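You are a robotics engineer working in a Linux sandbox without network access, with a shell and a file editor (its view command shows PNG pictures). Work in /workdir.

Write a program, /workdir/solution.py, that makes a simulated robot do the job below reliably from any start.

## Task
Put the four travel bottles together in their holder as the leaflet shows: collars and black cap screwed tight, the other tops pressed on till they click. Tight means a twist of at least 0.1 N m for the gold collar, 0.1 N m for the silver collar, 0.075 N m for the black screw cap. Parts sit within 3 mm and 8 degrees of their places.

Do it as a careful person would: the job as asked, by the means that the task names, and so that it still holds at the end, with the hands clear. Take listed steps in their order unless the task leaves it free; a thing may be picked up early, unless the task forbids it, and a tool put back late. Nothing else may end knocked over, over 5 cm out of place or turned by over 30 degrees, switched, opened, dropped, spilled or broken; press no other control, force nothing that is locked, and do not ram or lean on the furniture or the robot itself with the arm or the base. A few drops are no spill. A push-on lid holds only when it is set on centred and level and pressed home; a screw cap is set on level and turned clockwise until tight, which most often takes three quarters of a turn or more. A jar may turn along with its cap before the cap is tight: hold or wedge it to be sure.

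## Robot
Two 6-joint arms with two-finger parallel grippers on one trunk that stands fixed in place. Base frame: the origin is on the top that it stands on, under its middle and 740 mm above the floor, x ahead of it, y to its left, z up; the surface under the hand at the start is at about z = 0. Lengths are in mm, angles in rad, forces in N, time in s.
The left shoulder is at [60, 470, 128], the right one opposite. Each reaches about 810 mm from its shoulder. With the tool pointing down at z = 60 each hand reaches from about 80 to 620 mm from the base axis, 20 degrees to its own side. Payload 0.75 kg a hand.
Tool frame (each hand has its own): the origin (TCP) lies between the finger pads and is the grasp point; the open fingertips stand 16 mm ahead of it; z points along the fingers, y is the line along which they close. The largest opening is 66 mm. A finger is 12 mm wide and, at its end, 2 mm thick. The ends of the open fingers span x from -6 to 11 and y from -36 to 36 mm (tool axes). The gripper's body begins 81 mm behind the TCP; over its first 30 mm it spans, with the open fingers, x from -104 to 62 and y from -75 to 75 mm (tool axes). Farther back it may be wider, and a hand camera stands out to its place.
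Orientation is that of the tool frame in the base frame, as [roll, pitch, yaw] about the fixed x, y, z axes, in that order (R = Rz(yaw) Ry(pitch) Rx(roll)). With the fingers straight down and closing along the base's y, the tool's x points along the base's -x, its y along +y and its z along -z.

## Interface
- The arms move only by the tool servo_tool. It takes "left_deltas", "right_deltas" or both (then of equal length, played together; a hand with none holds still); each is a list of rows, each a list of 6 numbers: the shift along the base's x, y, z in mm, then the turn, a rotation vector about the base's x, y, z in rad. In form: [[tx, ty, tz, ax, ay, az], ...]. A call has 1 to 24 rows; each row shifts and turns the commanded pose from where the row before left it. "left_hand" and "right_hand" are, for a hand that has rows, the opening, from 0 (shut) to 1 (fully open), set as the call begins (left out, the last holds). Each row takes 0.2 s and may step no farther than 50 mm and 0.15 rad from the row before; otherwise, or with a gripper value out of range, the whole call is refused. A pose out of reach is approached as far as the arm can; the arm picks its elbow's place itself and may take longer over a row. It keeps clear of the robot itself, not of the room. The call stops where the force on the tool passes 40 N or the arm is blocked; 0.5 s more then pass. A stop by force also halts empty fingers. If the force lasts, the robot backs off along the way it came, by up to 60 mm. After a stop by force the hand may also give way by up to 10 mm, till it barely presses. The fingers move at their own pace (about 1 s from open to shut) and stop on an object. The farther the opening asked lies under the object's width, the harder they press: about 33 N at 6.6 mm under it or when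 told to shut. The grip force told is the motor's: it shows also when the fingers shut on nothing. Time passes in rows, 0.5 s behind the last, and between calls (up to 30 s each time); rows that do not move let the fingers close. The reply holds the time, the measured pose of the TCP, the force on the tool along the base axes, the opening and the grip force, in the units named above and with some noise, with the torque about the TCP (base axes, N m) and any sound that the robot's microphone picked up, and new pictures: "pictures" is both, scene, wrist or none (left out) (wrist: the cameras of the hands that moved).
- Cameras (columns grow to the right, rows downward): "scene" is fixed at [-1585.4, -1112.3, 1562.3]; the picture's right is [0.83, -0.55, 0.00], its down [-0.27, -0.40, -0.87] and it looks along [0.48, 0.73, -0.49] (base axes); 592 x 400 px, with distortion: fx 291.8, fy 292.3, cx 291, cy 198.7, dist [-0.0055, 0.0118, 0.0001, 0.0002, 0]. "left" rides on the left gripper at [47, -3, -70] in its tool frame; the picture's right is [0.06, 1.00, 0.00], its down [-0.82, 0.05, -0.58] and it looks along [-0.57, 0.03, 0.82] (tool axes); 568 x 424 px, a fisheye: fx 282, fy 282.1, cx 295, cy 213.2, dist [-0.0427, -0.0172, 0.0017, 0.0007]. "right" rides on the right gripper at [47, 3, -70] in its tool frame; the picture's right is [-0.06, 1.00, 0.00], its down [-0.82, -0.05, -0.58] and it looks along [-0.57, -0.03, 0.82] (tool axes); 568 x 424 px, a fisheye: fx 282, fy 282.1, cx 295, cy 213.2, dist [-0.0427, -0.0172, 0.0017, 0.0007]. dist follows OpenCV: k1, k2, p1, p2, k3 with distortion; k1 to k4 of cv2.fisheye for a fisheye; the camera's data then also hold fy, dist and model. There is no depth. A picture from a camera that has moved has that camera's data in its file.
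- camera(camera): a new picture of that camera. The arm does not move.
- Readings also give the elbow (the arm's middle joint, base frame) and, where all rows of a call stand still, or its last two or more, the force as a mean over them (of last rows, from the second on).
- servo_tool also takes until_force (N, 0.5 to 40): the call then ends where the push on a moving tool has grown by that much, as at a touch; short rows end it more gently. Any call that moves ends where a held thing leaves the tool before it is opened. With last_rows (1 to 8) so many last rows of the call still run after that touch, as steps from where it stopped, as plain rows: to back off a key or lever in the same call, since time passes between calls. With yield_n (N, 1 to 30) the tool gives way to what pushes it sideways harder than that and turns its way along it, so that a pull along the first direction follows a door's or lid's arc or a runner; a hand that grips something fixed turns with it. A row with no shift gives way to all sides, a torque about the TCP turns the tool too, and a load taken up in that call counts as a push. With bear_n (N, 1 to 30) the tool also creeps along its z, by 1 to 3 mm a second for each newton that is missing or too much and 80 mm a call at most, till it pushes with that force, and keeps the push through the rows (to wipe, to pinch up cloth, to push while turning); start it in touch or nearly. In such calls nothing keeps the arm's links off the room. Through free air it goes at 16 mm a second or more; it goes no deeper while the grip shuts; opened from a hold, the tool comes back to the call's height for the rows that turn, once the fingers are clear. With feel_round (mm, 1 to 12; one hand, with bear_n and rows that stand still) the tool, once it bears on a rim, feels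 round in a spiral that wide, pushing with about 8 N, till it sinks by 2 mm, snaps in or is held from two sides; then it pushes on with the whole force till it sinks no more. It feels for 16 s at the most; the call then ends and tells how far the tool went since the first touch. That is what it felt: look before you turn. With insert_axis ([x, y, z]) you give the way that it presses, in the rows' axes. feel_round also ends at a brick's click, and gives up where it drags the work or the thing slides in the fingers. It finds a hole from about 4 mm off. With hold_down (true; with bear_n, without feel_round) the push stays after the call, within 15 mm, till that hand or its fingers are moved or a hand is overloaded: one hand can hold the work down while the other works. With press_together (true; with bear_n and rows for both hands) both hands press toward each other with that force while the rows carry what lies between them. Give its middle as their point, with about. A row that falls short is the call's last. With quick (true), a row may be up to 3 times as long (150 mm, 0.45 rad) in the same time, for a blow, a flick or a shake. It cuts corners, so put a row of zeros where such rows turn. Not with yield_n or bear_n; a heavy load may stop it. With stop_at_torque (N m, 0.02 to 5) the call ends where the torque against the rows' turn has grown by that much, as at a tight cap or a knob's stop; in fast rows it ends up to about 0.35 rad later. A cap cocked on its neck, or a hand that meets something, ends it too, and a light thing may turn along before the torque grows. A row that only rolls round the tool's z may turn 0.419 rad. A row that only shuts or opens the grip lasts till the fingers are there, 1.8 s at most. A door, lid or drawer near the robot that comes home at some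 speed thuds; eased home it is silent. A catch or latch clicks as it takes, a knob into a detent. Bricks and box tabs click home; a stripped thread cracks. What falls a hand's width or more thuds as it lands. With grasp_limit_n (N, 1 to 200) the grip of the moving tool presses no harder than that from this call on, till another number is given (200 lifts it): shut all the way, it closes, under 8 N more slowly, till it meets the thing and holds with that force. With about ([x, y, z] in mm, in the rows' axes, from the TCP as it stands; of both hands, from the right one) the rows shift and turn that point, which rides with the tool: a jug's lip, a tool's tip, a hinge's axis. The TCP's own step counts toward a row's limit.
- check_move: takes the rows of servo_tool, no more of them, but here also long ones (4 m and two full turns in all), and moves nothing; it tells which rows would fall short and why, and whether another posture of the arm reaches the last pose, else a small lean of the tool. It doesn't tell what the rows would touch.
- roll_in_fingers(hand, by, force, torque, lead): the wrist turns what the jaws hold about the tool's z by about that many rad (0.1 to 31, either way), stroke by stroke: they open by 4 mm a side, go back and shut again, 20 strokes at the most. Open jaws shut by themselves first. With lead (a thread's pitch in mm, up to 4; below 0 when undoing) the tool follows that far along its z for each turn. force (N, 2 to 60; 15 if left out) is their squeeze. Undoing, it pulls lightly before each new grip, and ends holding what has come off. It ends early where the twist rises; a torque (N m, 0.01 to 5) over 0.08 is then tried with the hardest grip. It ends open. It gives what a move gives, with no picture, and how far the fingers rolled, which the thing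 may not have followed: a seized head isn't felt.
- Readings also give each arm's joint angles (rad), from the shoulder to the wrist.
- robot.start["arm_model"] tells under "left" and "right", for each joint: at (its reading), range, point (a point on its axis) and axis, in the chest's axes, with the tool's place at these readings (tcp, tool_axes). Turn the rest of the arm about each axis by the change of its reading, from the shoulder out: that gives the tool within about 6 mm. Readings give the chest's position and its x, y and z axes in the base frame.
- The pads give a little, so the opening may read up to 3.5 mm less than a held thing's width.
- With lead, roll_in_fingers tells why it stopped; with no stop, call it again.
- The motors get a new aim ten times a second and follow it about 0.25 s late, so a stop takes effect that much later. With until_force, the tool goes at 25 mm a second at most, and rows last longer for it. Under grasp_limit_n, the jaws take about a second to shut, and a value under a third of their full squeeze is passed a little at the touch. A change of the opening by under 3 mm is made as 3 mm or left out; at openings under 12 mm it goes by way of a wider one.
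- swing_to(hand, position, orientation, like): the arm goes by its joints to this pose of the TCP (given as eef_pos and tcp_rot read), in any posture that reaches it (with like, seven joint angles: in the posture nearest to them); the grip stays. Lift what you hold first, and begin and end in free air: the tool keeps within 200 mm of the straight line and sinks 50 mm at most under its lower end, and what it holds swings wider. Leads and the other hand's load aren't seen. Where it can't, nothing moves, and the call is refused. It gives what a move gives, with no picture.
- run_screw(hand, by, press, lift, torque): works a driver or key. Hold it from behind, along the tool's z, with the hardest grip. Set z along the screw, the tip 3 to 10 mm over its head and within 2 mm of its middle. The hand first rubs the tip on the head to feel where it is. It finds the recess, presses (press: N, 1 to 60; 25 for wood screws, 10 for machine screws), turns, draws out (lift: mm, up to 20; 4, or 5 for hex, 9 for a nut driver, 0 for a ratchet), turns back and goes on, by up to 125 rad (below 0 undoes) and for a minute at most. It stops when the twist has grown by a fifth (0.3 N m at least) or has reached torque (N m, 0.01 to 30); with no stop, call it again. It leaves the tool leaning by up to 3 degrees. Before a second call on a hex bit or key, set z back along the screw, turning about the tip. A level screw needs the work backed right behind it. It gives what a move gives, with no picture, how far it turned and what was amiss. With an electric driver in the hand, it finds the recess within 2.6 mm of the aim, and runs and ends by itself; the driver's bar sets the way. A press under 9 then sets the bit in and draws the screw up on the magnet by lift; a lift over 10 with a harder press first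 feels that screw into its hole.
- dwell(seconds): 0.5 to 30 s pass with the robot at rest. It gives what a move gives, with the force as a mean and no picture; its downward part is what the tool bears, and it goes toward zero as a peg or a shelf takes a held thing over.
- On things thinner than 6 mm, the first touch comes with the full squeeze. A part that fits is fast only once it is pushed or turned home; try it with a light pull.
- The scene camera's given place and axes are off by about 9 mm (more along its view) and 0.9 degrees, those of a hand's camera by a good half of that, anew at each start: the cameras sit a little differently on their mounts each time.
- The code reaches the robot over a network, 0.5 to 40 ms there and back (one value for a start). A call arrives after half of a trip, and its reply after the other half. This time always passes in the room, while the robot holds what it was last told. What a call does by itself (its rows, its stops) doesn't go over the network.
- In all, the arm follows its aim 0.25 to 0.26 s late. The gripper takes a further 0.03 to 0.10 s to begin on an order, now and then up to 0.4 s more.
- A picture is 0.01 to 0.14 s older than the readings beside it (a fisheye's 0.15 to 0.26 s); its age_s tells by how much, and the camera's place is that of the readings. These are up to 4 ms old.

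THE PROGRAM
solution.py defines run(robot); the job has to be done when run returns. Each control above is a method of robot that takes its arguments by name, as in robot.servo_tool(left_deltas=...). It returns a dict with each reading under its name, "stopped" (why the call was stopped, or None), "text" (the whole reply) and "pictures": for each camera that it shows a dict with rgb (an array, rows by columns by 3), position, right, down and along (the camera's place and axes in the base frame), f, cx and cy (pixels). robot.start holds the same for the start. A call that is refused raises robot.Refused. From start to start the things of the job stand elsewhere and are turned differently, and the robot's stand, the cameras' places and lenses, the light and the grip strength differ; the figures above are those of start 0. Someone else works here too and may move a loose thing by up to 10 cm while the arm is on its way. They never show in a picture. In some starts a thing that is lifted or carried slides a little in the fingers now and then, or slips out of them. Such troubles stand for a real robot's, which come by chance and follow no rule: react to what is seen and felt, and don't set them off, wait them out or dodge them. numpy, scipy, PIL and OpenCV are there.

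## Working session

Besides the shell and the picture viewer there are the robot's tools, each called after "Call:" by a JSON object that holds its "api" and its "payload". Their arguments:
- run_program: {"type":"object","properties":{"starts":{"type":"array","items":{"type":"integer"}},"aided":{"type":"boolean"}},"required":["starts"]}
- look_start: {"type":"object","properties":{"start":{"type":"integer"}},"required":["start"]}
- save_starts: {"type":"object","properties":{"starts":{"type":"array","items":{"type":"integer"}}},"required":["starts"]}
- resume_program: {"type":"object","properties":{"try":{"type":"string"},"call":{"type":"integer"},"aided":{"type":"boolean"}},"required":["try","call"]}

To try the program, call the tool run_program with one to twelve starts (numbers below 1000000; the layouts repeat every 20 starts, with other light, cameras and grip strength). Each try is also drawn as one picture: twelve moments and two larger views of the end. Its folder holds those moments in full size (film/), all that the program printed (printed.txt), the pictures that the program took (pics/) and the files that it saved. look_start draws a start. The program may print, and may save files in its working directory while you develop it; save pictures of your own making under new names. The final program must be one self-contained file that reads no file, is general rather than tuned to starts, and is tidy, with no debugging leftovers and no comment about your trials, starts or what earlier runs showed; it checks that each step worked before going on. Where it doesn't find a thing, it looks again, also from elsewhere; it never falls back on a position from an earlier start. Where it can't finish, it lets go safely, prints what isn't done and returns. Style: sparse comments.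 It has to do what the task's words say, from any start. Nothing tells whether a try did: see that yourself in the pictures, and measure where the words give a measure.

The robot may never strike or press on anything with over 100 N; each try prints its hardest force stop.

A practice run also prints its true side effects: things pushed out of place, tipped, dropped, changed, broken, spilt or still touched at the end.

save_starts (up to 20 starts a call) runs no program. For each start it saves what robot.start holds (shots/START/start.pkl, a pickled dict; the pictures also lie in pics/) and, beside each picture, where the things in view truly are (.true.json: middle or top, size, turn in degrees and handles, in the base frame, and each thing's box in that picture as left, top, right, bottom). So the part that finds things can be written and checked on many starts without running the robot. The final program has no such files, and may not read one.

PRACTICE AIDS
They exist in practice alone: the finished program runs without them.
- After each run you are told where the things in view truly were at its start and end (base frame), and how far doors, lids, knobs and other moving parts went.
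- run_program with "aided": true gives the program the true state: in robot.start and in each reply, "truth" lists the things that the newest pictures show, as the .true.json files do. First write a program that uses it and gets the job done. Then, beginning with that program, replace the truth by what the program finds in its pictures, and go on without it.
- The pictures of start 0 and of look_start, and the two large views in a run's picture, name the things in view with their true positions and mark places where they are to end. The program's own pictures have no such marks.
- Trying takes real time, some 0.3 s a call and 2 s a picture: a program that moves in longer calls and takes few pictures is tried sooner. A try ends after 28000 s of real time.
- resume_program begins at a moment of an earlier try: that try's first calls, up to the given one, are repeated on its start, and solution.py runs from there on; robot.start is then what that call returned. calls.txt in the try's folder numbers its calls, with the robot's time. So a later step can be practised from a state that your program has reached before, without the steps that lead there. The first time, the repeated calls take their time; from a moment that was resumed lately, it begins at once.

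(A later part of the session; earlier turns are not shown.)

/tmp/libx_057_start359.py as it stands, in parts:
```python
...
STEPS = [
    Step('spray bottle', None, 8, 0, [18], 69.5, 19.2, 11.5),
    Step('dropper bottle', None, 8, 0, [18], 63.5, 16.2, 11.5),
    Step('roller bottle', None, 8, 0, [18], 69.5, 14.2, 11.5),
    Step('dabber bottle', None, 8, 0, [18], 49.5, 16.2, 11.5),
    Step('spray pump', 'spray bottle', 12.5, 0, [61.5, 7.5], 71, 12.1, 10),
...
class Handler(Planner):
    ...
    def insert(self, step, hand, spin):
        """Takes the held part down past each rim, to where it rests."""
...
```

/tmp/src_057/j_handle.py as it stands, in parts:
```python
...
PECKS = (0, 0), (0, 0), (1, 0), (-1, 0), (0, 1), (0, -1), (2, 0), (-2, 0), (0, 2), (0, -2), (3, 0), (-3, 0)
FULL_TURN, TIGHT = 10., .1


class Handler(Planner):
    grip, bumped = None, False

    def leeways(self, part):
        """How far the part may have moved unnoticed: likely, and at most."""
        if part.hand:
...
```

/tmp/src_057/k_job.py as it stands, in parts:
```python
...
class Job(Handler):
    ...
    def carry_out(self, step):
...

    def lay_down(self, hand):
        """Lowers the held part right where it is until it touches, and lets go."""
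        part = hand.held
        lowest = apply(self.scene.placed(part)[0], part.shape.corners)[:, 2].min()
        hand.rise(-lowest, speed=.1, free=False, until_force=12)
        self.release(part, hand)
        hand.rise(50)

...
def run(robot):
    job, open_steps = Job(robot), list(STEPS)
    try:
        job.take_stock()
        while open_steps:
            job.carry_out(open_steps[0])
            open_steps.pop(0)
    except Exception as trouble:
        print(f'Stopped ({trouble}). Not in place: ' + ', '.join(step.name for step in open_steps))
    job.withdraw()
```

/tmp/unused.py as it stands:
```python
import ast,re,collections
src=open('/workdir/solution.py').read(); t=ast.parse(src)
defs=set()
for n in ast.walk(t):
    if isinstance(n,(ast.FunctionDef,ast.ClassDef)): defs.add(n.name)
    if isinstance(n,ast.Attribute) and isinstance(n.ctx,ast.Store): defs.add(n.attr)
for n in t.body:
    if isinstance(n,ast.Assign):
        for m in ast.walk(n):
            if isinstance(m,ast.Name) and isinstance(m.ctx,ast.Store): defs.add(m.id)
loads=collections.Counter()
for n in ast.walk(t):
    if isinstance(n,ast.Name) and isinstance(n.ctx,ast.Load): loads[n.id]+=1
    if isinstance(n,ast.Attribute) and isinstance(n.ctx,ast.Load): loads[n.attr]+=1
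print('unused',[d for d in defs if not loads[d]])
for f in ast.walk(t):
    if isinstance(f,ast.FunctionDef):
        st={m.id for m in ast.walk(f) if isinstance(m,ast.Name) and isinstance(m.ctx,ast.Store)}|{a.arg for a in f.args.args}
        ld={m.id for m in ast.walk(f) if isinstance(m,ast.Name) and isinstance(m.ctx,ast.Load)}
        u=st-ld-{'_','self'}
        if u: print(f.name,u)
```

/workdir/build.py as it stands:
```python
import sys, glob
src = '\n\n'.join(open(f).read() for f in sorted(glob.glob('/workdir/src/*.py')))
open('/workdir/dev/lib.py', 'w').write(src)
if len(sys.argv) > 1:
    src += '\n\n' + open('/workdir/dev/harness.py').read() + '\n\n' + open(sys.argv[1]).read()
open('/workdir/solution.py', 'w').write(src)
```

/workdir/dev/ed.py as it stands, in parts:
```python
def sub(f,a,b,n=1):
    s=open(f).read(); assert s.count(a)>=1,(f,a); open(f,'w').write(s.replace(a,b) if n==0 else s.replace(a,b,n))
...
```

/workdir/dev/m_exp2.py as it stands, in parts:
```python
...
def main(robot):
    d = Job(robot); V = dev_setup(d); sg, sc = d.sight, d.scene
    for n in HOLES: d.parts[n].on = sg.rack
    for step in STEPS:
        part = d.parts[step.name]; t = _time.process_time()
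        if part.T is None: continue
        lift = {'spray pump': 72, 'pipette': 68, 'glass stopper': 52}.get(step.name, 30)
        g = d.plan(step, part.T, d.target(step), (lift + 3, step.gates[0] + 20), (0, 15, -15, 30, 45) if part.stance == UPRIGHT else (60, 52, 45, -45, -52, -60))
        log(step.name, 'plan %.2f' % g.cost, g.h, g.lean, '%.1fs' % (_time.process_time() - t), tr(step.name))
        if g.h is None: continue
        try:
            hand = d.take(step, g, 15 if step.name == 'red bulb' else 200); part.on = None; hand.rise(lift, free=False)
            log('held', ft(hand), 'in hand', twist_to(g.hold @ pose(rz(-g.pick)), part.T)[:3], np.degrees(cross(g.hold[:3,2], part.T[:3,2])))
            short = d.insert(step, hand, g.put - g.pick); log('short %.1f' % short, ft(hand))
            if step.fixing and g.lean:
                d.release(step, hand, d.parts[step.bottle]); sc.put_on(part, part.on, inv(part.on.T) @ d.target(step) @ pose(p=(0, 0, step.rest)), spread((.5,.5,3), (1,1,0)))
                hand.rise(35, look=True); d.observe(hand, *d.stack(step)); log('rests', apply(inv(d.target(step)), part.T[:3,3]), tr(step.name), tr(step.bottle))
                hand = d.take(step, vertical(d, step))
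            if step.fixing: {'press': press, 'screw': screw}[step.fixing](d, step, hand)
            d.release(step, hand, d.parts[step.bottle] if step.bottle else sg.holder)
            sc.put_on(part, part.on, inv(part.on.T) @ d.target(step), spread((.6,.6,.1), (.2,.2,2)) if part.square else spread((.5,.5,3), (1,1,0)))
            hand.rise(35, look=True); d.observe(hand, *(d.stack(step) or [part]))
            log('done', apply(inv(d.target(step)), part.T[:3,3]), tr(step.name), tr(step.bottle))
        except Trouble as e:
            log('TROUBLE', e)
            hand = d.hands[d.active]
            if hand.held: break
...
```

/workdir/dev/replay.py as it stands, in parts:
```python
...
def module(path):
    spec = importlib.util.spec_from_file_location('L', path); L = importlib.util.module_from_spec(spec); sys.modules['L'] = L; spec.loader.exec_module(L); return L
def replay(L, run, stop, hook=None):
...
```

```bash
cd /workdir; cat src/a_geo.py src/e_arm.py src/f_room.py; head -5 runs/057_start369/calls.txt | cut -c1-250; sed -n 300,302p runs/057_start369/calls.txt | cut -c1-300
```

```text
import itertools
import math

import cv2
import numpy as np
from scipy.optimize import linear_sum_assignment
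from scipy.spatial import ConvexHull
from scipy.spatial.transform import Rotation

# ---------------------------------------------------------------- geometry and arm kinematics

HANDS = ('left', 'right')
SIDE = {'left': -1., 'right': 1.}
OTHER = {'left': 'right', 'right': 'left'}
UP = np.array([0., 0., 1.])
DEG = math.pi / 180
UPPER_ARM, FOREARM, WRIST = (60., 300.), 300., 199.7
JOINT_MIN = np.array([-1.2, -1.1, .36, -2.3, .15, -2.95])
JOINT_MAX = np.array([2.6, 1.17, 2.95, 2.3, 2.13, 2.95])
STROKE = 66.


def rot(w):
    return cv2.Rodrigues(np.asarray(w, float))[0]


def rotvec(R):
    return Rotation.from_matrix(R).as_rotvec()


def norm(v):
    return np.sqrt((np.asarray(v) ** 2).sum(-1))


def unit(v):
    return np.asarray(v, float) / np.maximum(norm(v), 1e-12)[..., None]


def cross(a, b):
    a, b = np.asarray(a), np.asarray(b)
    return a[..., [1, 2, 0]] * b[..., [2, 0, 1]] - a[..., [2, 0, 1]] * b[..., [1, 2, 0]]


def ramp(x, zero, one):
    return np.clip((x - zero) / (one - zero), 0, 1)


def ry(a):
    c, s = math.cos(a), math.sin(a)
    return np.array([[c, 0, s], [0, 1., 0], [-s, 0, c]])


def rz(a):
    c, s = math.cos(a), math.sin(a)
    return np.array([[c, -s, 0], [s, c, 0], [0, 0, 1.]])


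def pose(R=np.eye(3), p=(0, 0, 0)):
    T = np.eye(4)
    T[:3, :3], T[:3, 3] = R, p
    return T


def inv(T):
    return pose(T[:3, :3].T, -T[:3, :3].T @ T[:3, 3])


def apply(T, P):
    return np.asarray(P) @ T[:3, :3].T + T[:3, 3]


def shifted(T, d):
    return pose(T[:3, :3], T[:3, 3] + d)


def nudged(T, twist):
    return pose(rot(twist[3:6]) @ T[:3, :3], T[:3, 3] + twist[:3])


def twist_to(T, goal):
    return np.r_[goal[:3, 3] - T[:3, 3], rotvec(goal[:3, :3] @ T[:3, :3].T)]


def carry_over(lever):
    """Maps a twist about one point to the same twist about the point `lever` away."""
    A = np.eye(6)
    A[:3, 3:] = cross(np.eye(3), lever).T
    return A


def turn_onto(a, b):
    c = cross(a, b)
    return rot(unit(c) * math.atan2(norm(c), a @ b))


def tool_axes(heading, tilt):
    """Fingers down, leaning forward along `heading` by `tilt`; the camera is behind them."""
    return rz(heading) @ ry(math.pi - tilt)


def shoulder(h):
    return np.array([60., -470. * SIDE[h], 128.])


def chain(h, q):
    """Tool pose, and a point and the axis of each joint."""
    s, base = SIDE[h], shoulder(h)
    R1 = rz(s * q[0])
    elbow = base + R1 @ ry(q[1]) @ np.array([UPPER_ARM[0], 0, UPPER_ARM[1]])
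    R3 = R1 @ ry(q[1] + q[2])
    wrist = elbow + FOREARM * R3[:, 2]
    R4 = R3 @ rz(s * q[3])
    R = R4 @ ry(q[4]) @ rz(s * q[5])
    points = np.array([base, base, elbow, wrist, wrist, wrist])
    axes = np.array([s * UP, R1[:, 1], R1[:, 1], s * R3[:, 2], R4[:, 1], s * R[:, 2]])
    return pose(R, wrist + WRIST * R[:, 2]), points, axes


def fk(h, q):
    return chain(h, q)[0]


def jacobian(h, q):
    T, points, axes = chain(h, q)
    return np.r_[cross(axes, T[:3, 3] - points).T, axes.T]


def ik(h, T):
    s, a, b = SIDE[h], math.hypot(*UPPER_ARM), FOREARM
    x, y, z = T[:3, 3] - WRIST * T[:3, 2] - shoulder(h)
    d = math.sqrt(x * x + y * y + z * z)
    if not 60 < d < a + b:
        return None
    azimuth = math.atan2(y, x)
    upper = math.atan2(math.hypot(x, y), z) - math.acos((a * a + d * d - b * b) / (2 * a * d))
    fore = upper + math.pi - math.acos((a * a + b * b - d * d) / (2 * a * b))
    lift = upper - math.atan2(*UPPER_ARM)
    M = (rz(azimuth) @ ry(fore)).T @ T[:3, :3]
    return np.array([s * azimuth, lift, fore - lift, s * math.atan2(M[1, 2], M[0, 2]),
                     math.acos(min(1, max(-1, M[2, 2]))), s * math.atan2(M[2, 1], -M[2, 0])])


def slack(q):
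    """Distance to the nearest joint limit; negative where the posture is not allowed."""
    return -1. if q is None else min((q - JOINT_MIN).min(), (JOINT_MAX - q).min())


def gravity_load(h, q):
    T, points, axes = chain(h, q)
    masses = ((.8, .35 * points[1] + .65 * points[2], 2), (.35, .6 * points[2] + .4 * points[3], 3),
              (.4, .2 * points[2] + .8 * points[3], 4), (.7, points[3] + 85 * T[:3, 2] - 8 * T[:3, 0], 6))
    torque = np.zeros(6)
    for mass, centre, n in masses:
        arm = (centre - points[:n]) / 1000
        torque[:n] += 9.81 * mass * (axes[:n, 1] * arm[:, 0] - axes[:n, 0] * arm[:, 1])
    return torque
# ---------------------------------------------------------------- driving soft joints with friction

STIFFNESS = np.array([43., 265., 227., 10.4, 37., 10.4])
JITTER = np.array([2, 3, 4, 2.5, 3.5, 3.5]) / 1000
TICK = .00153


class Trouble(Exception):
    pass


class Blocked(Trouble):
    pass


class Lost(Trouble):
    def __init__(self, part, why='not where it was'):
        super().__init__(why)
        self.part = part


class Link:
    """The robot and its latest readings."""

    def __init__(self, robot):
        self.robot, self.reply, self.heard = robot, robot.start, ''

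    def call(self, control, **arguments):
        try:
            self.reply = getattr(self.robot, control)(**arguments)
        except self.robot.Refused as refusal:
            raise Blocked(str(refusal))
        self.heard += ' '.join(line for line in self.reply['text'].splitlines() if line.startswith('heard'))
        return self.reply

    def joints(self, h):
        return np.delete(np.array(self.reply[h + '_joint angles'], float), 2)

    def opening(self, h):
        return self.reply[h + '_opening']


def paced(length, top):
    """Shares of the way after each row: a brisk start and a gentle arrival, so that no joint overshoots."""
    start, end = (.3, .6), (.04, .12, .25, .45, .7)
    for n in range(1, 999):
        steps = np.full(n, top)
        steps[:2] = np.minimum(steps[:2], start[:n])
        steps[::-1][:5] = np.minimum(steps[::-1][:5], end[:n])
        if steps.sum() >= length:
            break
    return np.cumsum(steps) / steps.sum()


def in_rows(twist):
    return np.maximum(norm(twist[..., :3]) / 48, norm(twist[..., 3:]) / .145)


class Arm:
    """Joint-space control. The aim leads each joint by its sag and by its frictional play, both learnt on the way."""
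    COMMAND, PLAY, SAG, REST = slice(0, 6), slice(6, 12), slice(12, 18), slice(18, 24)

    def __init__(self, link, h):
        self.link, self.h, self.unsent = link, h, np.zeros(3)
        self.x = np.r_[np.zeros(6), 4.5, 11, 8.5, 2.5, 2.5, 4.5, 0, 3, 2.2, 20, 15, 0, np.zeros(6)] / 1000
        self.P = np.diag(np.r_[np.zeros(6), 1.5, 3, 3, 1.5, 1.5, 1.5, 0, .7, 1, 10, 12, 0, np.full(6, 2)] ** 2) / 1e6
        self.forget_aim()

    @property
    def q(self):
        return self.link.joints(self.h)

    @property
    def play(self):
        return np.maximum(self.x[self.PLAY], .001)

    @property
    def bearing(self):
        return self.link.reply[self.h + '_ft_force'][2] > 11.5

    def sag(self, q):
        return self.x[self.SAG] * gravity_load(self.h, q) + self.x[self.REST]

    @property
    def lead(self):
        return self.aim - self.q + self.sag(self.q)

    def forget_aim(self):
        self.aim = self.q - self.sag(self.q)
        self.P[self.COMMAND], self.P[:, self.COMMAND] = 0, 0
        self.P[self.COMMAND, self.COMMAND] = spread(5, 1)

    def row(self, step):
        """The robot takes shifts in tenths of a millimetre, so what is left over goes into the next row."""
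        shift = self.unsent + step[:3]
        self.unsent = shift - shift.round(1)
        return np.r_[shift.round(1), step[3:]].tolist()

    def send(self, aims, still=1, opening=None, pictures='none', **options):
        """Plays the aims as rows; false if the robot broke off."""
        rows, last = [], fk(self.h, self.aim)
        for aim in aims:
            T = fk(self.h, aim)
            step = twist_to(last, T)
            n = int(in_rows(step) / 1.02) + 1
            rows += [self.row(step / n) for _ in range(n)]
            last, self.aim = T, aim
        rows += [[0.] * 6] * still
        if opening is not None:
            options[self.h + '_hand'] = min(1., opening / STROKE)
        for k in range(0, len(rows), 24):
            reply = self.link.call('servo_tool', **{self.h + '_deltas': rows[k:k + 24]}, **options,
                                   pictures=pictures if k + 24 >= len(rows) else 'none')
            if reply['stopped'] or 'as far as the arm can' in reply['text']:
                self.forget_aim()
                return False
        return True

    def follow(self, path, free=True, **options):
        """Takes the joints through `path`; `free` tells that nothing is touched on the way."""
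        start, play = self.q, self.play
        lead, turned, aims = np.zeros(6), start, []
        for q in path:
            going = abs(q - turned) > .6 * TICK
            lead = np.where(going, np.sign(q - turned) * play, lead)
            turned = np.where(going, q, turned)
            aims.append(q - self.sag(q) + lead)
        if not self.send(aims, **options):
            return False
        if free and not self.bearing:
            self.learn(self.q - start, lead)
        return True

    def learn(self, moved, lead):
        kept = math.exp(-norm(moved) / .5 - .03)
        self.x[self.REST] *= kept
        self.P[self.REST] *= kept
        self.P[:, self.REST] *= kept
        self.P[self.REST, self.REST] += np.eye(6) * (1 - kept ** 2) * .002 ** 2
        self.P[self.COMMAND, self.COMMAND] += spread(.06, .01)
        slid = (abs(moved) > 1.5 * TICK) & (moved * lead > 0)
        side = np.sign(np.where(slid, lead, self.lead))
        mixed = np.eye(6)
        mixed[3:, 3:] = fk(self.h, self.aim)[:3, :3]
        rates = np.linalg.solve(jacobian(self.h, self.aim), mixed)
        H = np.c_[rates, -np.diag(side), np.diag(gravity_load(self.h, self.q)), np.eye(6)]
        sigma = np.hypot(JITTER, .3 * self.play * ramp(norm(moved), .03, .3))
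        sigma[~slid & (abs(self.lead) < self.play + JITTER)] = 1
        gain = self.P @ H.T @ np.linalg.inv(H @ self.P @ H.T + np.diag(sigma ** 2))
        step = gain @ (side * self.play - self.lead)
        self.P -= gain @ H @ self.P
        self.x[6:] += step[6:]
        self.aim = self.aim + rates @ step[:6]

    def paced_along(self, postures, speed):
        """The posture after each row on the line through the postures, at `speed` times the longest row."""
        postures = np.array([self.q, *postures])
        poses = [fk(self.h, q) for q in postures]
        way = np.cumsum([0] + [in_rows(twist_to(a, b)) + 1e-6 for a, b in zip(poses, poses[1:])])
        at = paced(way[-1], speed) * way[-1]
        return np.array([np.interp(at, way, column) for column in postures.T]).T

    def run(self, postures, speed, **options):
        return self.follow(self.paced_along(postures, speed), **options)
# ---------------------------------------------------------------- keeping clear

def finger_points():
    depth, points = (-16, 36, 52, 80), []
    for z in (16, 12, 8, 3, -3, -10, -18, -27, -36, -46, -56, -68):
        x0, x1, y0, y1 = (np.interp(-z, depth, v) for v in
                          ((-6, -22, -26, -24), (10, 21, 26, 24), (0, 5, 7, 7), (2.5, 24, 27, 27)))
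        points += [(x, y, z) for x in np.linspace(x0, x1, 3 if z > -15 else 4) for y in (y0, y1)]
    return np.array(points)


def skin(shape, spacing):
    points = []
    for solid in shape.solids:
        low, high = solid.corners.min(0), solid.corners.max(0)
        grid = np.stack(np.meshgrid(*[np.linspace(a, b, int((b - a) / spacing) + 2) for a, b in zip(low, high)]), -1)
        points.append(grid[((grid == low) | (grid == high)).any(-1)])
    return np.vstack(points)


FINGER_POINTS, WRIST_POINTS = finger_points(), skin(WRIST_PARTS, 24)


def fingers_apart(opening):
    points = FINGER_POINTS + [0, opening / 2, 0]
    return np.vstack([points, points * [1, -1, 1]])


def distance_to(points, shapes, limit):
    """Each point's distance to the nearest of the placed shapes, where that is under `limit`."""
    nearest, low, high = np.full(len(points), float(limit)), points.min(0) - limit, points.max(0) + limit
    for shape, T in shapes:
        centre, half = apply(T, shape.centre), abs(T[:3, :3]) @ (shape.high - shape.centre)
        if (centre + half > low).all() and (centre - half < high).all():
            near = np.nonzero((abs(points - centre) < half + limit).all(1))[0]
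            if len(near):
                nearest[near] = np.minimum(nearest[near], shape.distance((points[near] - T[:3, 3]) @ T[:3, :3]))
    return nearest


def base_gap(q):
    """How far the hand keeps from the zone round the arm's own base that the robot won't enter."""
    points = apply(fk('left', q), [(2, 35, -18), (2, -35, -18), (-5.5, 24, -98), (-5.5, -24, -98)])
    return (norm(points - [*shoulder('left')[:2], 19]) - [143, 143, 178, 178]).min()


class Room:
    """How far a hand keeps from everything else."""

    def __init__(self, scene):
        self.scene, self.background = scene, []

    def shapes(self, skip=()):
        things = [(b.shape, b.T) for b in self.scene.bodies if b.T is not None and not b.hand and b not in skip]
        return STANDING + self.background + things + [(LEAFLET_BERTH, T) for shape, T in things if shape is LEAFLET]

    def gap(self, tool, opening, skip=(), load=None, floor=0., limit=20.):
        """The least clearance of the hand, and of its load (a shape and its pose in the tool), in mm."""
        near = np.vstack([fingers_apart(opening)] + ([apply(load[1], load[0].corners[::2])] if load else []))
        near, far = apply(tool, near), apply(tool, WRIST_POINTS)
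        points, room = np.vstack([near, far]), np.r_[np.zeros(len(near)), np.full(len(far), 6.)]
        return min((distance_to(points, self.shapes(skip), limit + 6) - room).min(), limit,
                   near[:, 2].min() + floor, far[:, 2].min() - 6)

    def arm_gap(self, h, q):
        _, joints, _ = chain(h, q)
        points = joints[2] + np.linspace(0, 1, 9)[:, None] * (joints[3] - joints[2])
        forearm = min(distance_to(points, self.shapes()[len(STANDING):], 70).min(), points[:, 2].min()) - 45
        return min(forearm, base_gap(q) + 18)
1 3.0 s servo_tool
2 5.3 s servo_tool
3 7.8 s servo_tool
4 11.0 s servo_tool
5 13.7 s servo_tool
300 667.4 s servo_tool
301 668.3 s servo_tool
302 669.2 s servo_tool
```

```bash
cd /workdir; cat src/b_things.py; sed -n 1,62p src/d_sight.py; sed -n 1,4p src/b_shapes.py; sed -n 85,110p src/b_shapes.py
```

```text
FINGERS = {side: finger(side) for side in (1, -1)}
JAWS = open_jaws(JAW_EDGES)
WRIST_PARTS = Shape(box((-30, 45), (-75, 75), (-112, -80)), box((-104, 62), (-28, 28), (-150, -81)),
                    box((-35, 35), (-35, 35), (-215, -112)), box((30, 66), (-22, 22), (-90, -64)))

POCKETS = {'spray bottle': (90, 19), 'dropper bottle': (25, 16), 'roller bottle': (-33, 13),
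           'dabber bottle': (-90, 17)}
HOLES = 67.5, 22.5, -22.5, -67.5
HANGS = {'spray pump': 61.5, 'pipette': 57.5, 'glass stopper': 42}
# How many degrees a flange props a lying part up; how far a soft part gives in the grip.
PROPPED = {'spray pump': 7, 'pipette': 5, 'gold collar': -15}
GIVE = {'red bulb': 7}


def holder_shape(hx=32, hy=125, top=26, pockets=POCKETS.values()):
    return Shape(box((-hx, hx), (-hy, hy), (0, top), 'wood'),
                 *[box((-11, 11), (s * hy, s * (hy + 22)), (0, 3)) for s in (1, -1)],
                 rims=[opening(square(y, half, top - 1.4), UP, 'wood', .7) for y, half in pockets])


def rack_shape(hx=16, hy=99, top=70, beam=20, post=8, foot=4.3, fx=24.9, hole=4.6):
    return Shape(box((-hx, hx), (-hy, hy), (top - beam, top), 'wood'), box((-fx, fx), (-hy, hy), (0, foot), 'wood'),
                 *[box((-hx, hx), (s * (hy - post), s * hy), (foot, top - beam), 'wood') for s in (1, -1)],
                 *[box((-11, 11), (s * hy, s * (hy + 22)), (0, 3)) for s in (1, -1)],
                 rims=[opening(ring(top, hole) + [0, -22.5, 0], UP, 'wood')])


HOLDER, RACK = holder_shape(), rack_shape()
LEAFLET = Shape(Solid([(x, y, z) for y in (-210, 210) for x, z in ((0, 0), (193, 265), (193, 0))]))
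LEAFLET_BERTH = Shape(Solid([(x, y, z) for y in (-222, 222) for x, z in ((36, 60), (188, 275), (200, 275), (200, 60))]))
STANDING = [(Shape(turned(None, (0, 55), (900, 55), n=12)), np.eye(4))] + [
    (Shape(turned(None, (0, 100), (25, 100), n=12), turned(None, (25, 65), (170, 65), n=12)),
     pose(p=shoulder(h) * [1, 1, 0])) for h in HANDS]
# The wall behind the holder, and the strip along it where other things stand; in the holder's frame.
BACKGROUND = Shape(box((345, 420), (-900, 900), (0, 130)), box((400, 500), (-900, 900), (0, 900)))

# Plan views for the search: height, look, and rectangles (x, y, half x, half y, weight).
PLANS = {
    'holder': (26, 'wood', [(0, 0, 42, 135, -.5), (0, 0, 32, 125, 1),
                            *[(0, y, half, half, -1.5) for y, half in POCKETS.values()]]),
    'rack': (70, 'wood', [(8, 0, 24, 110, -.8), (0, 0, 16, 99, 1), (0, 0, 7, 80, .2)]),
    'leaflet': (0, 'white', [(-5, 0, 25, 235, -1), (10, 0, 10, 210, 1.5)])}

SHAPES = {
    'spray bottle': bottle('blue', 18, 5.8, 55.8, 60, 15.2, 9.6, 74),
    'dropper bottle': bottle('green', 15, 4.8, 49.7, 54, 12.2, 8.1, 68),
    'roller bottle': bottle('orange', 12, 3.8, 55.7, 60, 9.2, 7.1, 74),
    'dabber bottle': bottle('magenta', 16, 5.2, 35.7, 40, 13.2, 8.1, 54),
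    'blue cap': Shape(turned('blue', (0, 16.85), (45.5, 16.85), (46.1, 16.2)),
                      rims=[opening(ring(0, 14), -UP, 'blue')]),
    'gold collar': Shape(turned('gold', (0, 16.5), (1.8, 16.5)),
                         turned('gold', (1.8, 13.6), (12.8, 13.6), (14.3, 12.5)),
                         rims=[opening(ring(14.3, 6.45), UP, 'gold', .15)]),
    'red bulb': Shape(turned('red', (0, 8.2), (21, 9), (26, 8.7), (30.5, 7.3), (33.3, 4)),
                      rims=[opening(ring(0, 4.3), -UP, 'red')]),
    'black screw cap': Shape(turned('black', (0, 11), (29.2, 11), (30, 10.2)),
                             rims=[opening(ring(0, 7.7), -UP, 'silver')]),
    'silver collar': Shape(turned('silver', (0, 12), (12.8, 12), (14.3, 11.2), slop=.3),
                           rims=[opening(ring(14.3, 4.6), UP, 'silver', .15), opening(ring(0, 8.9), -UP, 'silver')]),
    'spray head': Shape(turned('black', (0, 7), (13.3, 7), (13.9, 6.4)), rims=[opening(ring(0, 2.3), -UP, 'silver')]),
    'roller ball': Shape(turned('white', (0, 3.2), (1, 3.9), (8, 3.9), slop=.3),
                         turned('white', (8, 6.9), (16, 6.9), (19.7, 5.2), slop=.3),
                         turned('silver', (19.7, 4), (22, 2.8), (23, 1), slop=.5)),
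    'spray pump': Shape(turned('white', (0, 1.55), (41, 1.55), n=12), turned(None, (41, 2), (46, 3.4), (61.5, 4)),
                        turned('white', (61.5, 9), (63, 9)), turned('white', (63, 6.05), (76.4, 6.05)),
                        turned('white', (76.4, 2), (85.3, 2), n=12)),
    'pipette': Shape(turned('white', (0, 1), (8, 3.4), (57.5, 3.4), n=12), turned('white', (57.5, 7.5), (59, 7.5)),
                     turned('white', (59, 4.1), (72.7, 4.1), (73.4, 3.4))),
    'glass stopper': Shape(turned('pink', (0, 1.5), (34, 1.5), n=12), turned(None, (34, 4), (42, 4)),
                           turned('pink', (42, 7), (46.6, 8.7), (59, 8.6), (72.2, 2.1)))}
# A stance is the angle of a part's axis from the upright.
UPRIGHT, LYING, INVERTED, LEANING = 0, 90, 180, (20, 45, 70, 110)
ROLLING = 'blue cap', 'black screw cap', 'red bulb', 'roller ball'
ENDS_ALIKE = *ROLLING, 'spray head', 'silver collar'


class Part(Body):
    """Its origin is the middle of its lower end, and its z points to its upper end."""

    def __init__(self, name, shape, stance):
        super().__init__(name, shape)
        self.usual, self.square = stance, name in POCKETS
        self.height, self.width = shape.high[2], 2 * shape.high[0]
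        self.foot = 2 * shape.corners[shape.corners[:, 2] < .5, 0].max()
        self.home = None
        self.lose(None)

    def lose(self, T):
        self.hint = None if T is None else apply(T, self.shape.centre)
        self.sure = T is None and self.usual == UPRIGHT
        self.T, self.hand, self.on, self.shown, self.fast, self.tries = None, None, None, False, False, 0
        self.twists, self.turned, self.stalls, self.pressed, self.pinched = [], 0., 0, False, np.zeros(3)

    @property
    def stance(self):
        return UPRIGHT if self.T[2, 2] > .75 else INVERTED if self.T[2, 2] < -.75 else LYING

    @property
    def middle(self):
        return apply(self.T, self.shape.centre)

    @property
    def ends_in_doubt(self):
        return self.name in ENDS_ALIKE and not self.sure

    @property
    def stances(self):
        """Those to look for, once it may have fallen."""
        return sorted((UPRIGHT, LYING, INVERTED), key=lambda s: s != self.usual) + list(LEANING if self.home else ())

    def grounded(self, R, spot):
        return pose(R, np.r_[spot - (R @ self.shape.centre)[:2], -(self.shape.corners @ R[2]).min()])

    def resting(self, stance, spot, yaw, roll=0.):
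        slope = stance - PROPPED.get(self.name, 0) * (stance == LYING)
        return self.grounded(rz(yaw) @ ry(slope * DEG) @ rz(roll), spot)

    def doubt(self, T, shift, turn, about=None):
        """Covariance of the pose, from deviations about the part's middle or another point."""
        A = carry_over(T[:3, 3] - (apply(T, self.shape.centre) if about is None else about))
        return A @ spread(shift, turn) @ A.T

    def guesses(self, stance, spot):
        tipped = stance not in (UPRIGHT, INVERTED)
        yaws = range(0, 360, 30) if tipped else range(0, 90, 18) if self.square else [0]
        rise, tilt = (4, 9) if stance in LEANING else (.2, .2)
        for yaw, roll in itertools.product(yaws, (0, 45) if tipped and self.square else [0]):
            T = self.resting(stance, spot, yaw * DEG, roll * DEG)
            T = shifted(T, T[:3, :3] @ (self.shape.centre - self.shape.bulk) * [1, 1, 0])
            yield T, self.doubt(T, (4, 4, rise), (tilt, tilt, 12 * (len(yaws) > 1)))


# ---------------------------------------------------------------- shapes

# Colours relative to the table's grey: hue and its spread (degrees), saturation range, brightness range.
LOOKS = {


def finger(side):
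    frame = [(-1, 0, 16), (8.8, 0, 16), (-1, 1.5, 16), (8.8, 1.8, 16),
             (-26, 6.8, -52), (-26, 27, -52), (-21, 24, -36), (26, 6.8, -51), (26, 27, -51), (19, 24, -35),
             (-23, 7.4, -58), (24, 7.4, -58), (-23, 27, -58), (24, 27, -58)]
    return Shape(Solid(np.array(frame) * [1, side, 1]), box((-18.5, 18.5), (7.4 * side, 27.5 * side), (-82, -55)))


# Finger edges that the hand's own camera sees against the background: both ends, and the way out of the finger.
JAW_EDGES = np.array([
    [-1.1, -.06, 15.6, -24.06, 6.34, -47.37, -1, 0, 0], [0, -.07, 15.92, 7.5, -.02, 16.02, 0, -1, 1],
    [8.85, 1.97, 15.6, 17.01, 20.2, -25.61, 1, 1, 0], [-18.08, 7.61, -56.62, -18.69, 7.87, -61.58, -1, 0, 0],
    [6.02, 7.43, -55.71, 14.02, 7.49, -55.7, 0, 0, 1], [10.74, 4.55, -42.96, 15.1, 7.09, -48.26, -1, 0, -1]])


def open_jaws(edges):
    rims = []
    for side in (1, -1):
        for a, b, outward in edges.reshape(-1, 3, 3) * [1, side, 1]:
            apart = np.array([0, side * STROKE / 2, 0])
            rims.append(edge_points(a + apart, b + apart, np.array([1, -side, -1]), outward, RIM, 'black', 0))
    return Shape(box((-1, 1), (-1, 1), (-91, -89)), rims=rims)
```

```bash
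cd /workdir; python - <<'E'
import sys; sys.path.insert(0,'dev')
from ed import *
sub('src/k_job.py','''    def lay_down(self, hand):''','''    def outcome(self, step):
        if step.screwed:
            twists = self.parts[step.name].twists
            return f'tight at {twists[-1] - np.median(twists):.2f} N m'
        if step.rest:
            return 'clicked home' if 'snap' in self.link.heard else 'holds when pulled'
        return 'in place'

    def lay_down(self, hand):''')
sub('src/k_job.py','''        while open_steps:
            job.carry_out(open_steps[0])
            open_steps.pop(0)
''','''        for step in STEPS:
            job.carry_out(step)
            open_steps.remove(step)
            print(f'{step.name}: {job.outcome(step)}')
''')
E
tail -14 src/k_job.py; tail -25 dev/m_job.py | cut -c1-200; grep -n "twists" src/*.py
```

```text
        hand.grip(STROKE)


def run(robot):
    job, open_steps = Job(robot), list(STEPS)
    try:
        job.take_stock()
        for step in STEPS:
            job.carry_out(step)
            open_steps.remove(step)
            print(f'{step.name}: {job.outcome(step)}')
    except Exception as trouble:
        print(f'Stopped ({trouble}). Not in place: ' + ', '.join(step.name for step in open_steps))
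    job.withdraw()
wrap(Job, 'recover', before=lambda d, t: log('TROUBLE', repr(t), ft(d.hands[d.active])))
wrap(Job, 'seek', after=lambda d, r, p, *a: log('  found' if r else '  NOT found', p.name, '%.2f' % p.score, r and est(d, p), tr(p.name)))
def a_again(d, r):
    log('restock', ['%s %s' % (n, tr(n)) for n, p in d.parts.items() if p.T is None or n in REC.truth and norm(p.middle - REC.truth[n]['centre']) > 16], est(d, d.parts[d.due.name]) if d.parts[d.due.na
wrap(Job, 'take_stock_again', after=a_again)
wrap(Sight, 'is_there', after=lambda s, r, p, *a: r or log('  STALE', p.name, p.middle.round(), tr(p.name)))
wrap(Job, 'check_end', before=lambda d, p: log('  end?', p.T[:3, 2]), after=lambda d, r, p: log('  end:', p.T[:3, 2]))
wrap(Job, 'click', before=lambda d, st: log(st.name, 'click', est(d, d.parts[st.name]), tr(st.name)))
wrap(Job, 'straighten', before=lambda d, st: log(st.name, 'straighten', est(d, d.base(st)), tr(st.bottle)))
wrap(Job, 'likeness', after=lambda d, r, st, *a: log('   along? %.2f' % r, tr(st.bottle)))
wrap(Job, 'tug', after=lambda d, r, st: log(st.name, 'tug', d.parts[st.name].fast, tr(st.name), tr(st.bottle)))
def a_stock(d, r):
    log('stock', d.sight.holder.T[:2, 3].round(), d.sight.leaflet.T is not None, ' '.join('%.0f' % (100 * p.score) for p in d.parts.values()))
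    for n, p in d.parts.items():
        if p.T is None or n in REC.truth and norm(p.middle - REC.truth[n]['centre']) > 20: log('BAD STOCK', n, tr(n))
wrap(Job, 'take_stock', after=a_stock)
wrap(Job, 'carry_out', after=lambda d, r, st: st is STEPS[-1] and log('ALL DONE'))
_co = Job.carry_out
def co(d, st):
    try: return _co(d, st)
    except Exception: log('FAILED', st.name); _tb.print_exc(file=_sys.stdout); raise
Job.carry_out = co
import os as _os
START = int(_os.getcwd().split('start')[-1]) if 'start' in _os.getcwd() else -1
run = harness(run)
src/d_sight.py:22:        self.twists, self.turned, self.stalls, self.pressed, self.pinched = [], 0., 0, False, np.zeros(3)
src/j_handle.py:201:        twists, over, line = part.twists, 0, hand.arm.q
src/j_handle.py:203:            running = np.median(twists) if len(twists) > 3 else .15
src/j_handle.py:204:            roll = .06 if twists and twists[-1] > running + .06 else .2
src/j_handle.py:208:            twists.append(self.link.reply[hand.h + '_moment'][2])
src/j_handle.py:209:            excess = twists[-1] - running - TIGHT
src/k_job.py:259:            twists = self.parts[step.name].twists
src/k_job.py:260:            return f'tight at {twists[-1] - np.median(twists):.2f} N m'
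```

```bash
cd /workdir; cat runs/05[2467]_*/out.txt | grep -o "stroke True.*" | python -c "
import sys,re,numpy as np
M=[];E=[]
for l in sys.stdin:
    m=float(re.search(r'med ([-\d.]+)',l).group(1)); t=[float(x) for x in re.search(r'\[([^\]]*)\]',l).group(1).split()]; M.append(m);E.append(t[-1]-m)
print(len(M),np.percentile(M,[0,5,50,95,100]),np.percentile(E,[0,5,50,95,100]))"
```

```text
144 [0.1    0.1015 0.14   0.16   0.17  ] [0.11   0.14   0.25   0.3785 0.42  ]
```

```bash
cd /workdir; grep "stroke True" runs/05[2467]_*/out.txt | python -c "
import sys,re,numpy as np
R=[]
for l in sys.stdin:
    m=float(re.search(r'med ([-\d.]+)',l).group(1)); t=[float(x) for x in re.findall(r'\[([^\]]*)\]',l)[1].split()]; R.append((max(t)-m,l.strip()[5:170]))
for r in sorted(R)[:10]: print('%.2f'%r[0],r[1])"
```

```text
0.14 056_start357/out.txt:[459 773s]   stroke True 57 10.4rad med 0.15 max 0.29 [0.25 0.26 0.29 0.27 0.26] F[-1  4 -3] M[-0.13 -0.13 -0.12] op 20.7 27N
0.15 056_start345/out.txt:[426 730s]   stroke True 53 9.9rad med 0.14 max 0.27 [0.21 0.26 0.27 0.29 0.29] F[3 4 1] M[-0.07  0.06 -0.19] op 20.7 33N
0.15 056_start355/out.txt:[454 768s]   stroke True 52 10.0rad med 0.14 max 0.26 [0.19 0.25 0.26 0.29 0.28] F[ 5 10  4] M[-0.21  0.22 -0.13] op 20.6 34N
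0.15 057_start370/out.txt:[442 742s]   stroke True 54 9.8rad med 0.15 max 0.27 [0.25 0.27 0.26 0.28 0.3 ] F[ 3 -8  3] M[ 0.26  0.07 -0.14] op 20.7 33N
0.15 052_start461/out.txt:[498 914s]   stroke True 53 10.0rad med 0.13 max 0.28 [0.21 0.27 0.28 0.26 0.28] F[  5 -11   4] M[ 0.16  0.13 -0.11] op 20.5 33N
0.16 052_start463/out.txt:[364 627s]   stroke True 56 10.4rad med 0.14 max 0.30 [0.19 0.29 0.3  0.3  0.26] F[0 1 0] M[-0.2  -0.16 -0.17] op 23.0 33N
0.16 054_start313/out.txt:[431 726s]   stroke True 54 10.1rad med 0.15 max 0.31 [0.25 0.27 0.31 0.28 0.29] F[4 9 2] M[-0.3   0.09 -0.11] op 20.8 30N
0.16 057_start374/out.txt:[334 581s]   stroke True 53 10.0rad med 0.10 max 0.26 [0.13 0.26 0.22 0.23 0.25] F[ 1 -2  0] M[ 0.12  0.12 -0.1 ] op 22.8 24N
0.16 057_start374/out.txt:[424 713s]   stroke True 53 10.3rad med 0.16 max 0.32 [0.14 0.21 0.32 0.31 0.3 ] F[4 7 3] M[-0.3   0.2  -0.17] op 20.9 23N
0.16 057_start376/out.txt:[413 682s]   stroke True 57 10.1rad med 0.17 max 0.33 [0.26 0.33 0.29 0.33 0.33] F[1 0 1] M[-0.07  0.2  -0.11] op 20.4 27N
```

```bash
cd /workdir; python - <<'E'
import sys; sys.path.insert(0,'dev')
from ed import *
sub('src/j_handle.py','''FULL_TURN, TIGHT = 10., .1

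''','''FULL_TURN, TIGHT = 10., .1


def running_twist(twists):
    """What the wrist reads, by its own friction, while a cap still turns freely."""
    return min(np.median(twists), .2) if len(twists) > 3 else .15

''')
sub('src/j_handle.py',"running = np.median(twists) if len(twists) > 3 else .15\n            roll","running = running_twist(twists)\n            roll")
sub('src/k_job.py',"{twists[-1] - np.median(twists):.2f}","{np.mean(twists[-2:]) - running_twist(twists):.2f}")
E
sed -n 1,16p src/j_handle.py; rm -rf /tmp/src_058; cp -r src /tmp/src_058; python build.py dev/m_job.py; cd /tmp/w/start260; timeout 550 python - <<'E'
import sys
sys.path.insert(0,'/workdir/dev'); from replay import *; replay(module('/workdir/solution.py'),'057_start379',9999)
E
grep -v "^\[\|TEXT" out.txt; tail -3 out.txt
```

```text
# ---------------------------------------------------------------- handling one part

PECKS = (0, 0), (0, 0), (1, 0), (-1, 0), (0, 1), (0, -1), (2, 0), (-2, 0), (0, 2), (0, -2), (3, 0), (-3, 0)
FULL_TURN, TIGHT = 10., .1


def running_twist(twists):
    """What the wrist reads, by its own friction, while a cap still turns freely."""
    return min(np.median(twists), .2) if len(twists) > 3 else .15


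class Handler(Planner):
    grip, bumped = None, False

    def leeways(self, part):
        """How far the part may have moved unnoticed: likely, and at most."""
spray bottle: in place
dropper bottle: in place
roller bottle: in place
dabber bottle: in place
spray pump: in place
pipette: in place
roller ball: clicked home
glass stopper: clicked home
diverged at 167
gold collar: tight at 0.26 N m
silver collar: tight at 0.23 N m
black screw cap: tight at 0.22 N m
spray head: clicked home
red bulb: clicked home
blue cap: clicked home
cpu 60.937852
[530 962s] ALL DONE
blue cap: clicked home
cpu 60.937852
```

```bash
cd /workdir; python build.py; awk 'length>120' solution.py; python /tmp/unused.py; grep -n "truth\|open(\|pickle\|print(\|import \|start[0-9]" solution.py; wc solution.py; grep -c '"""\|^ *#' solution.py; python -c "import ast;ast.parse(open('solution.py').read())"; cp solution.py /tmp/final_058.py; md5sum solution.py
```

```text
unused []
1:import itertools
2:import math
4:import cv2
5:import numpy as np
6:from scipy.optimize import linear_sum_assignment
7:from scipy.spatial import ConvexHull
8:from scipy.spatial.transform import Rotation
2329:            print(f'{step.name}: {job.outcome(step)}')
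2331:        print(f'Stopped ({trouble}). Not in place: ' + ', '.join(step.name for step in open_steps))
  2332  13771 109635 solution.py
140
291ca04527695cff68eb49ae0bfbff2c  solution.py
```

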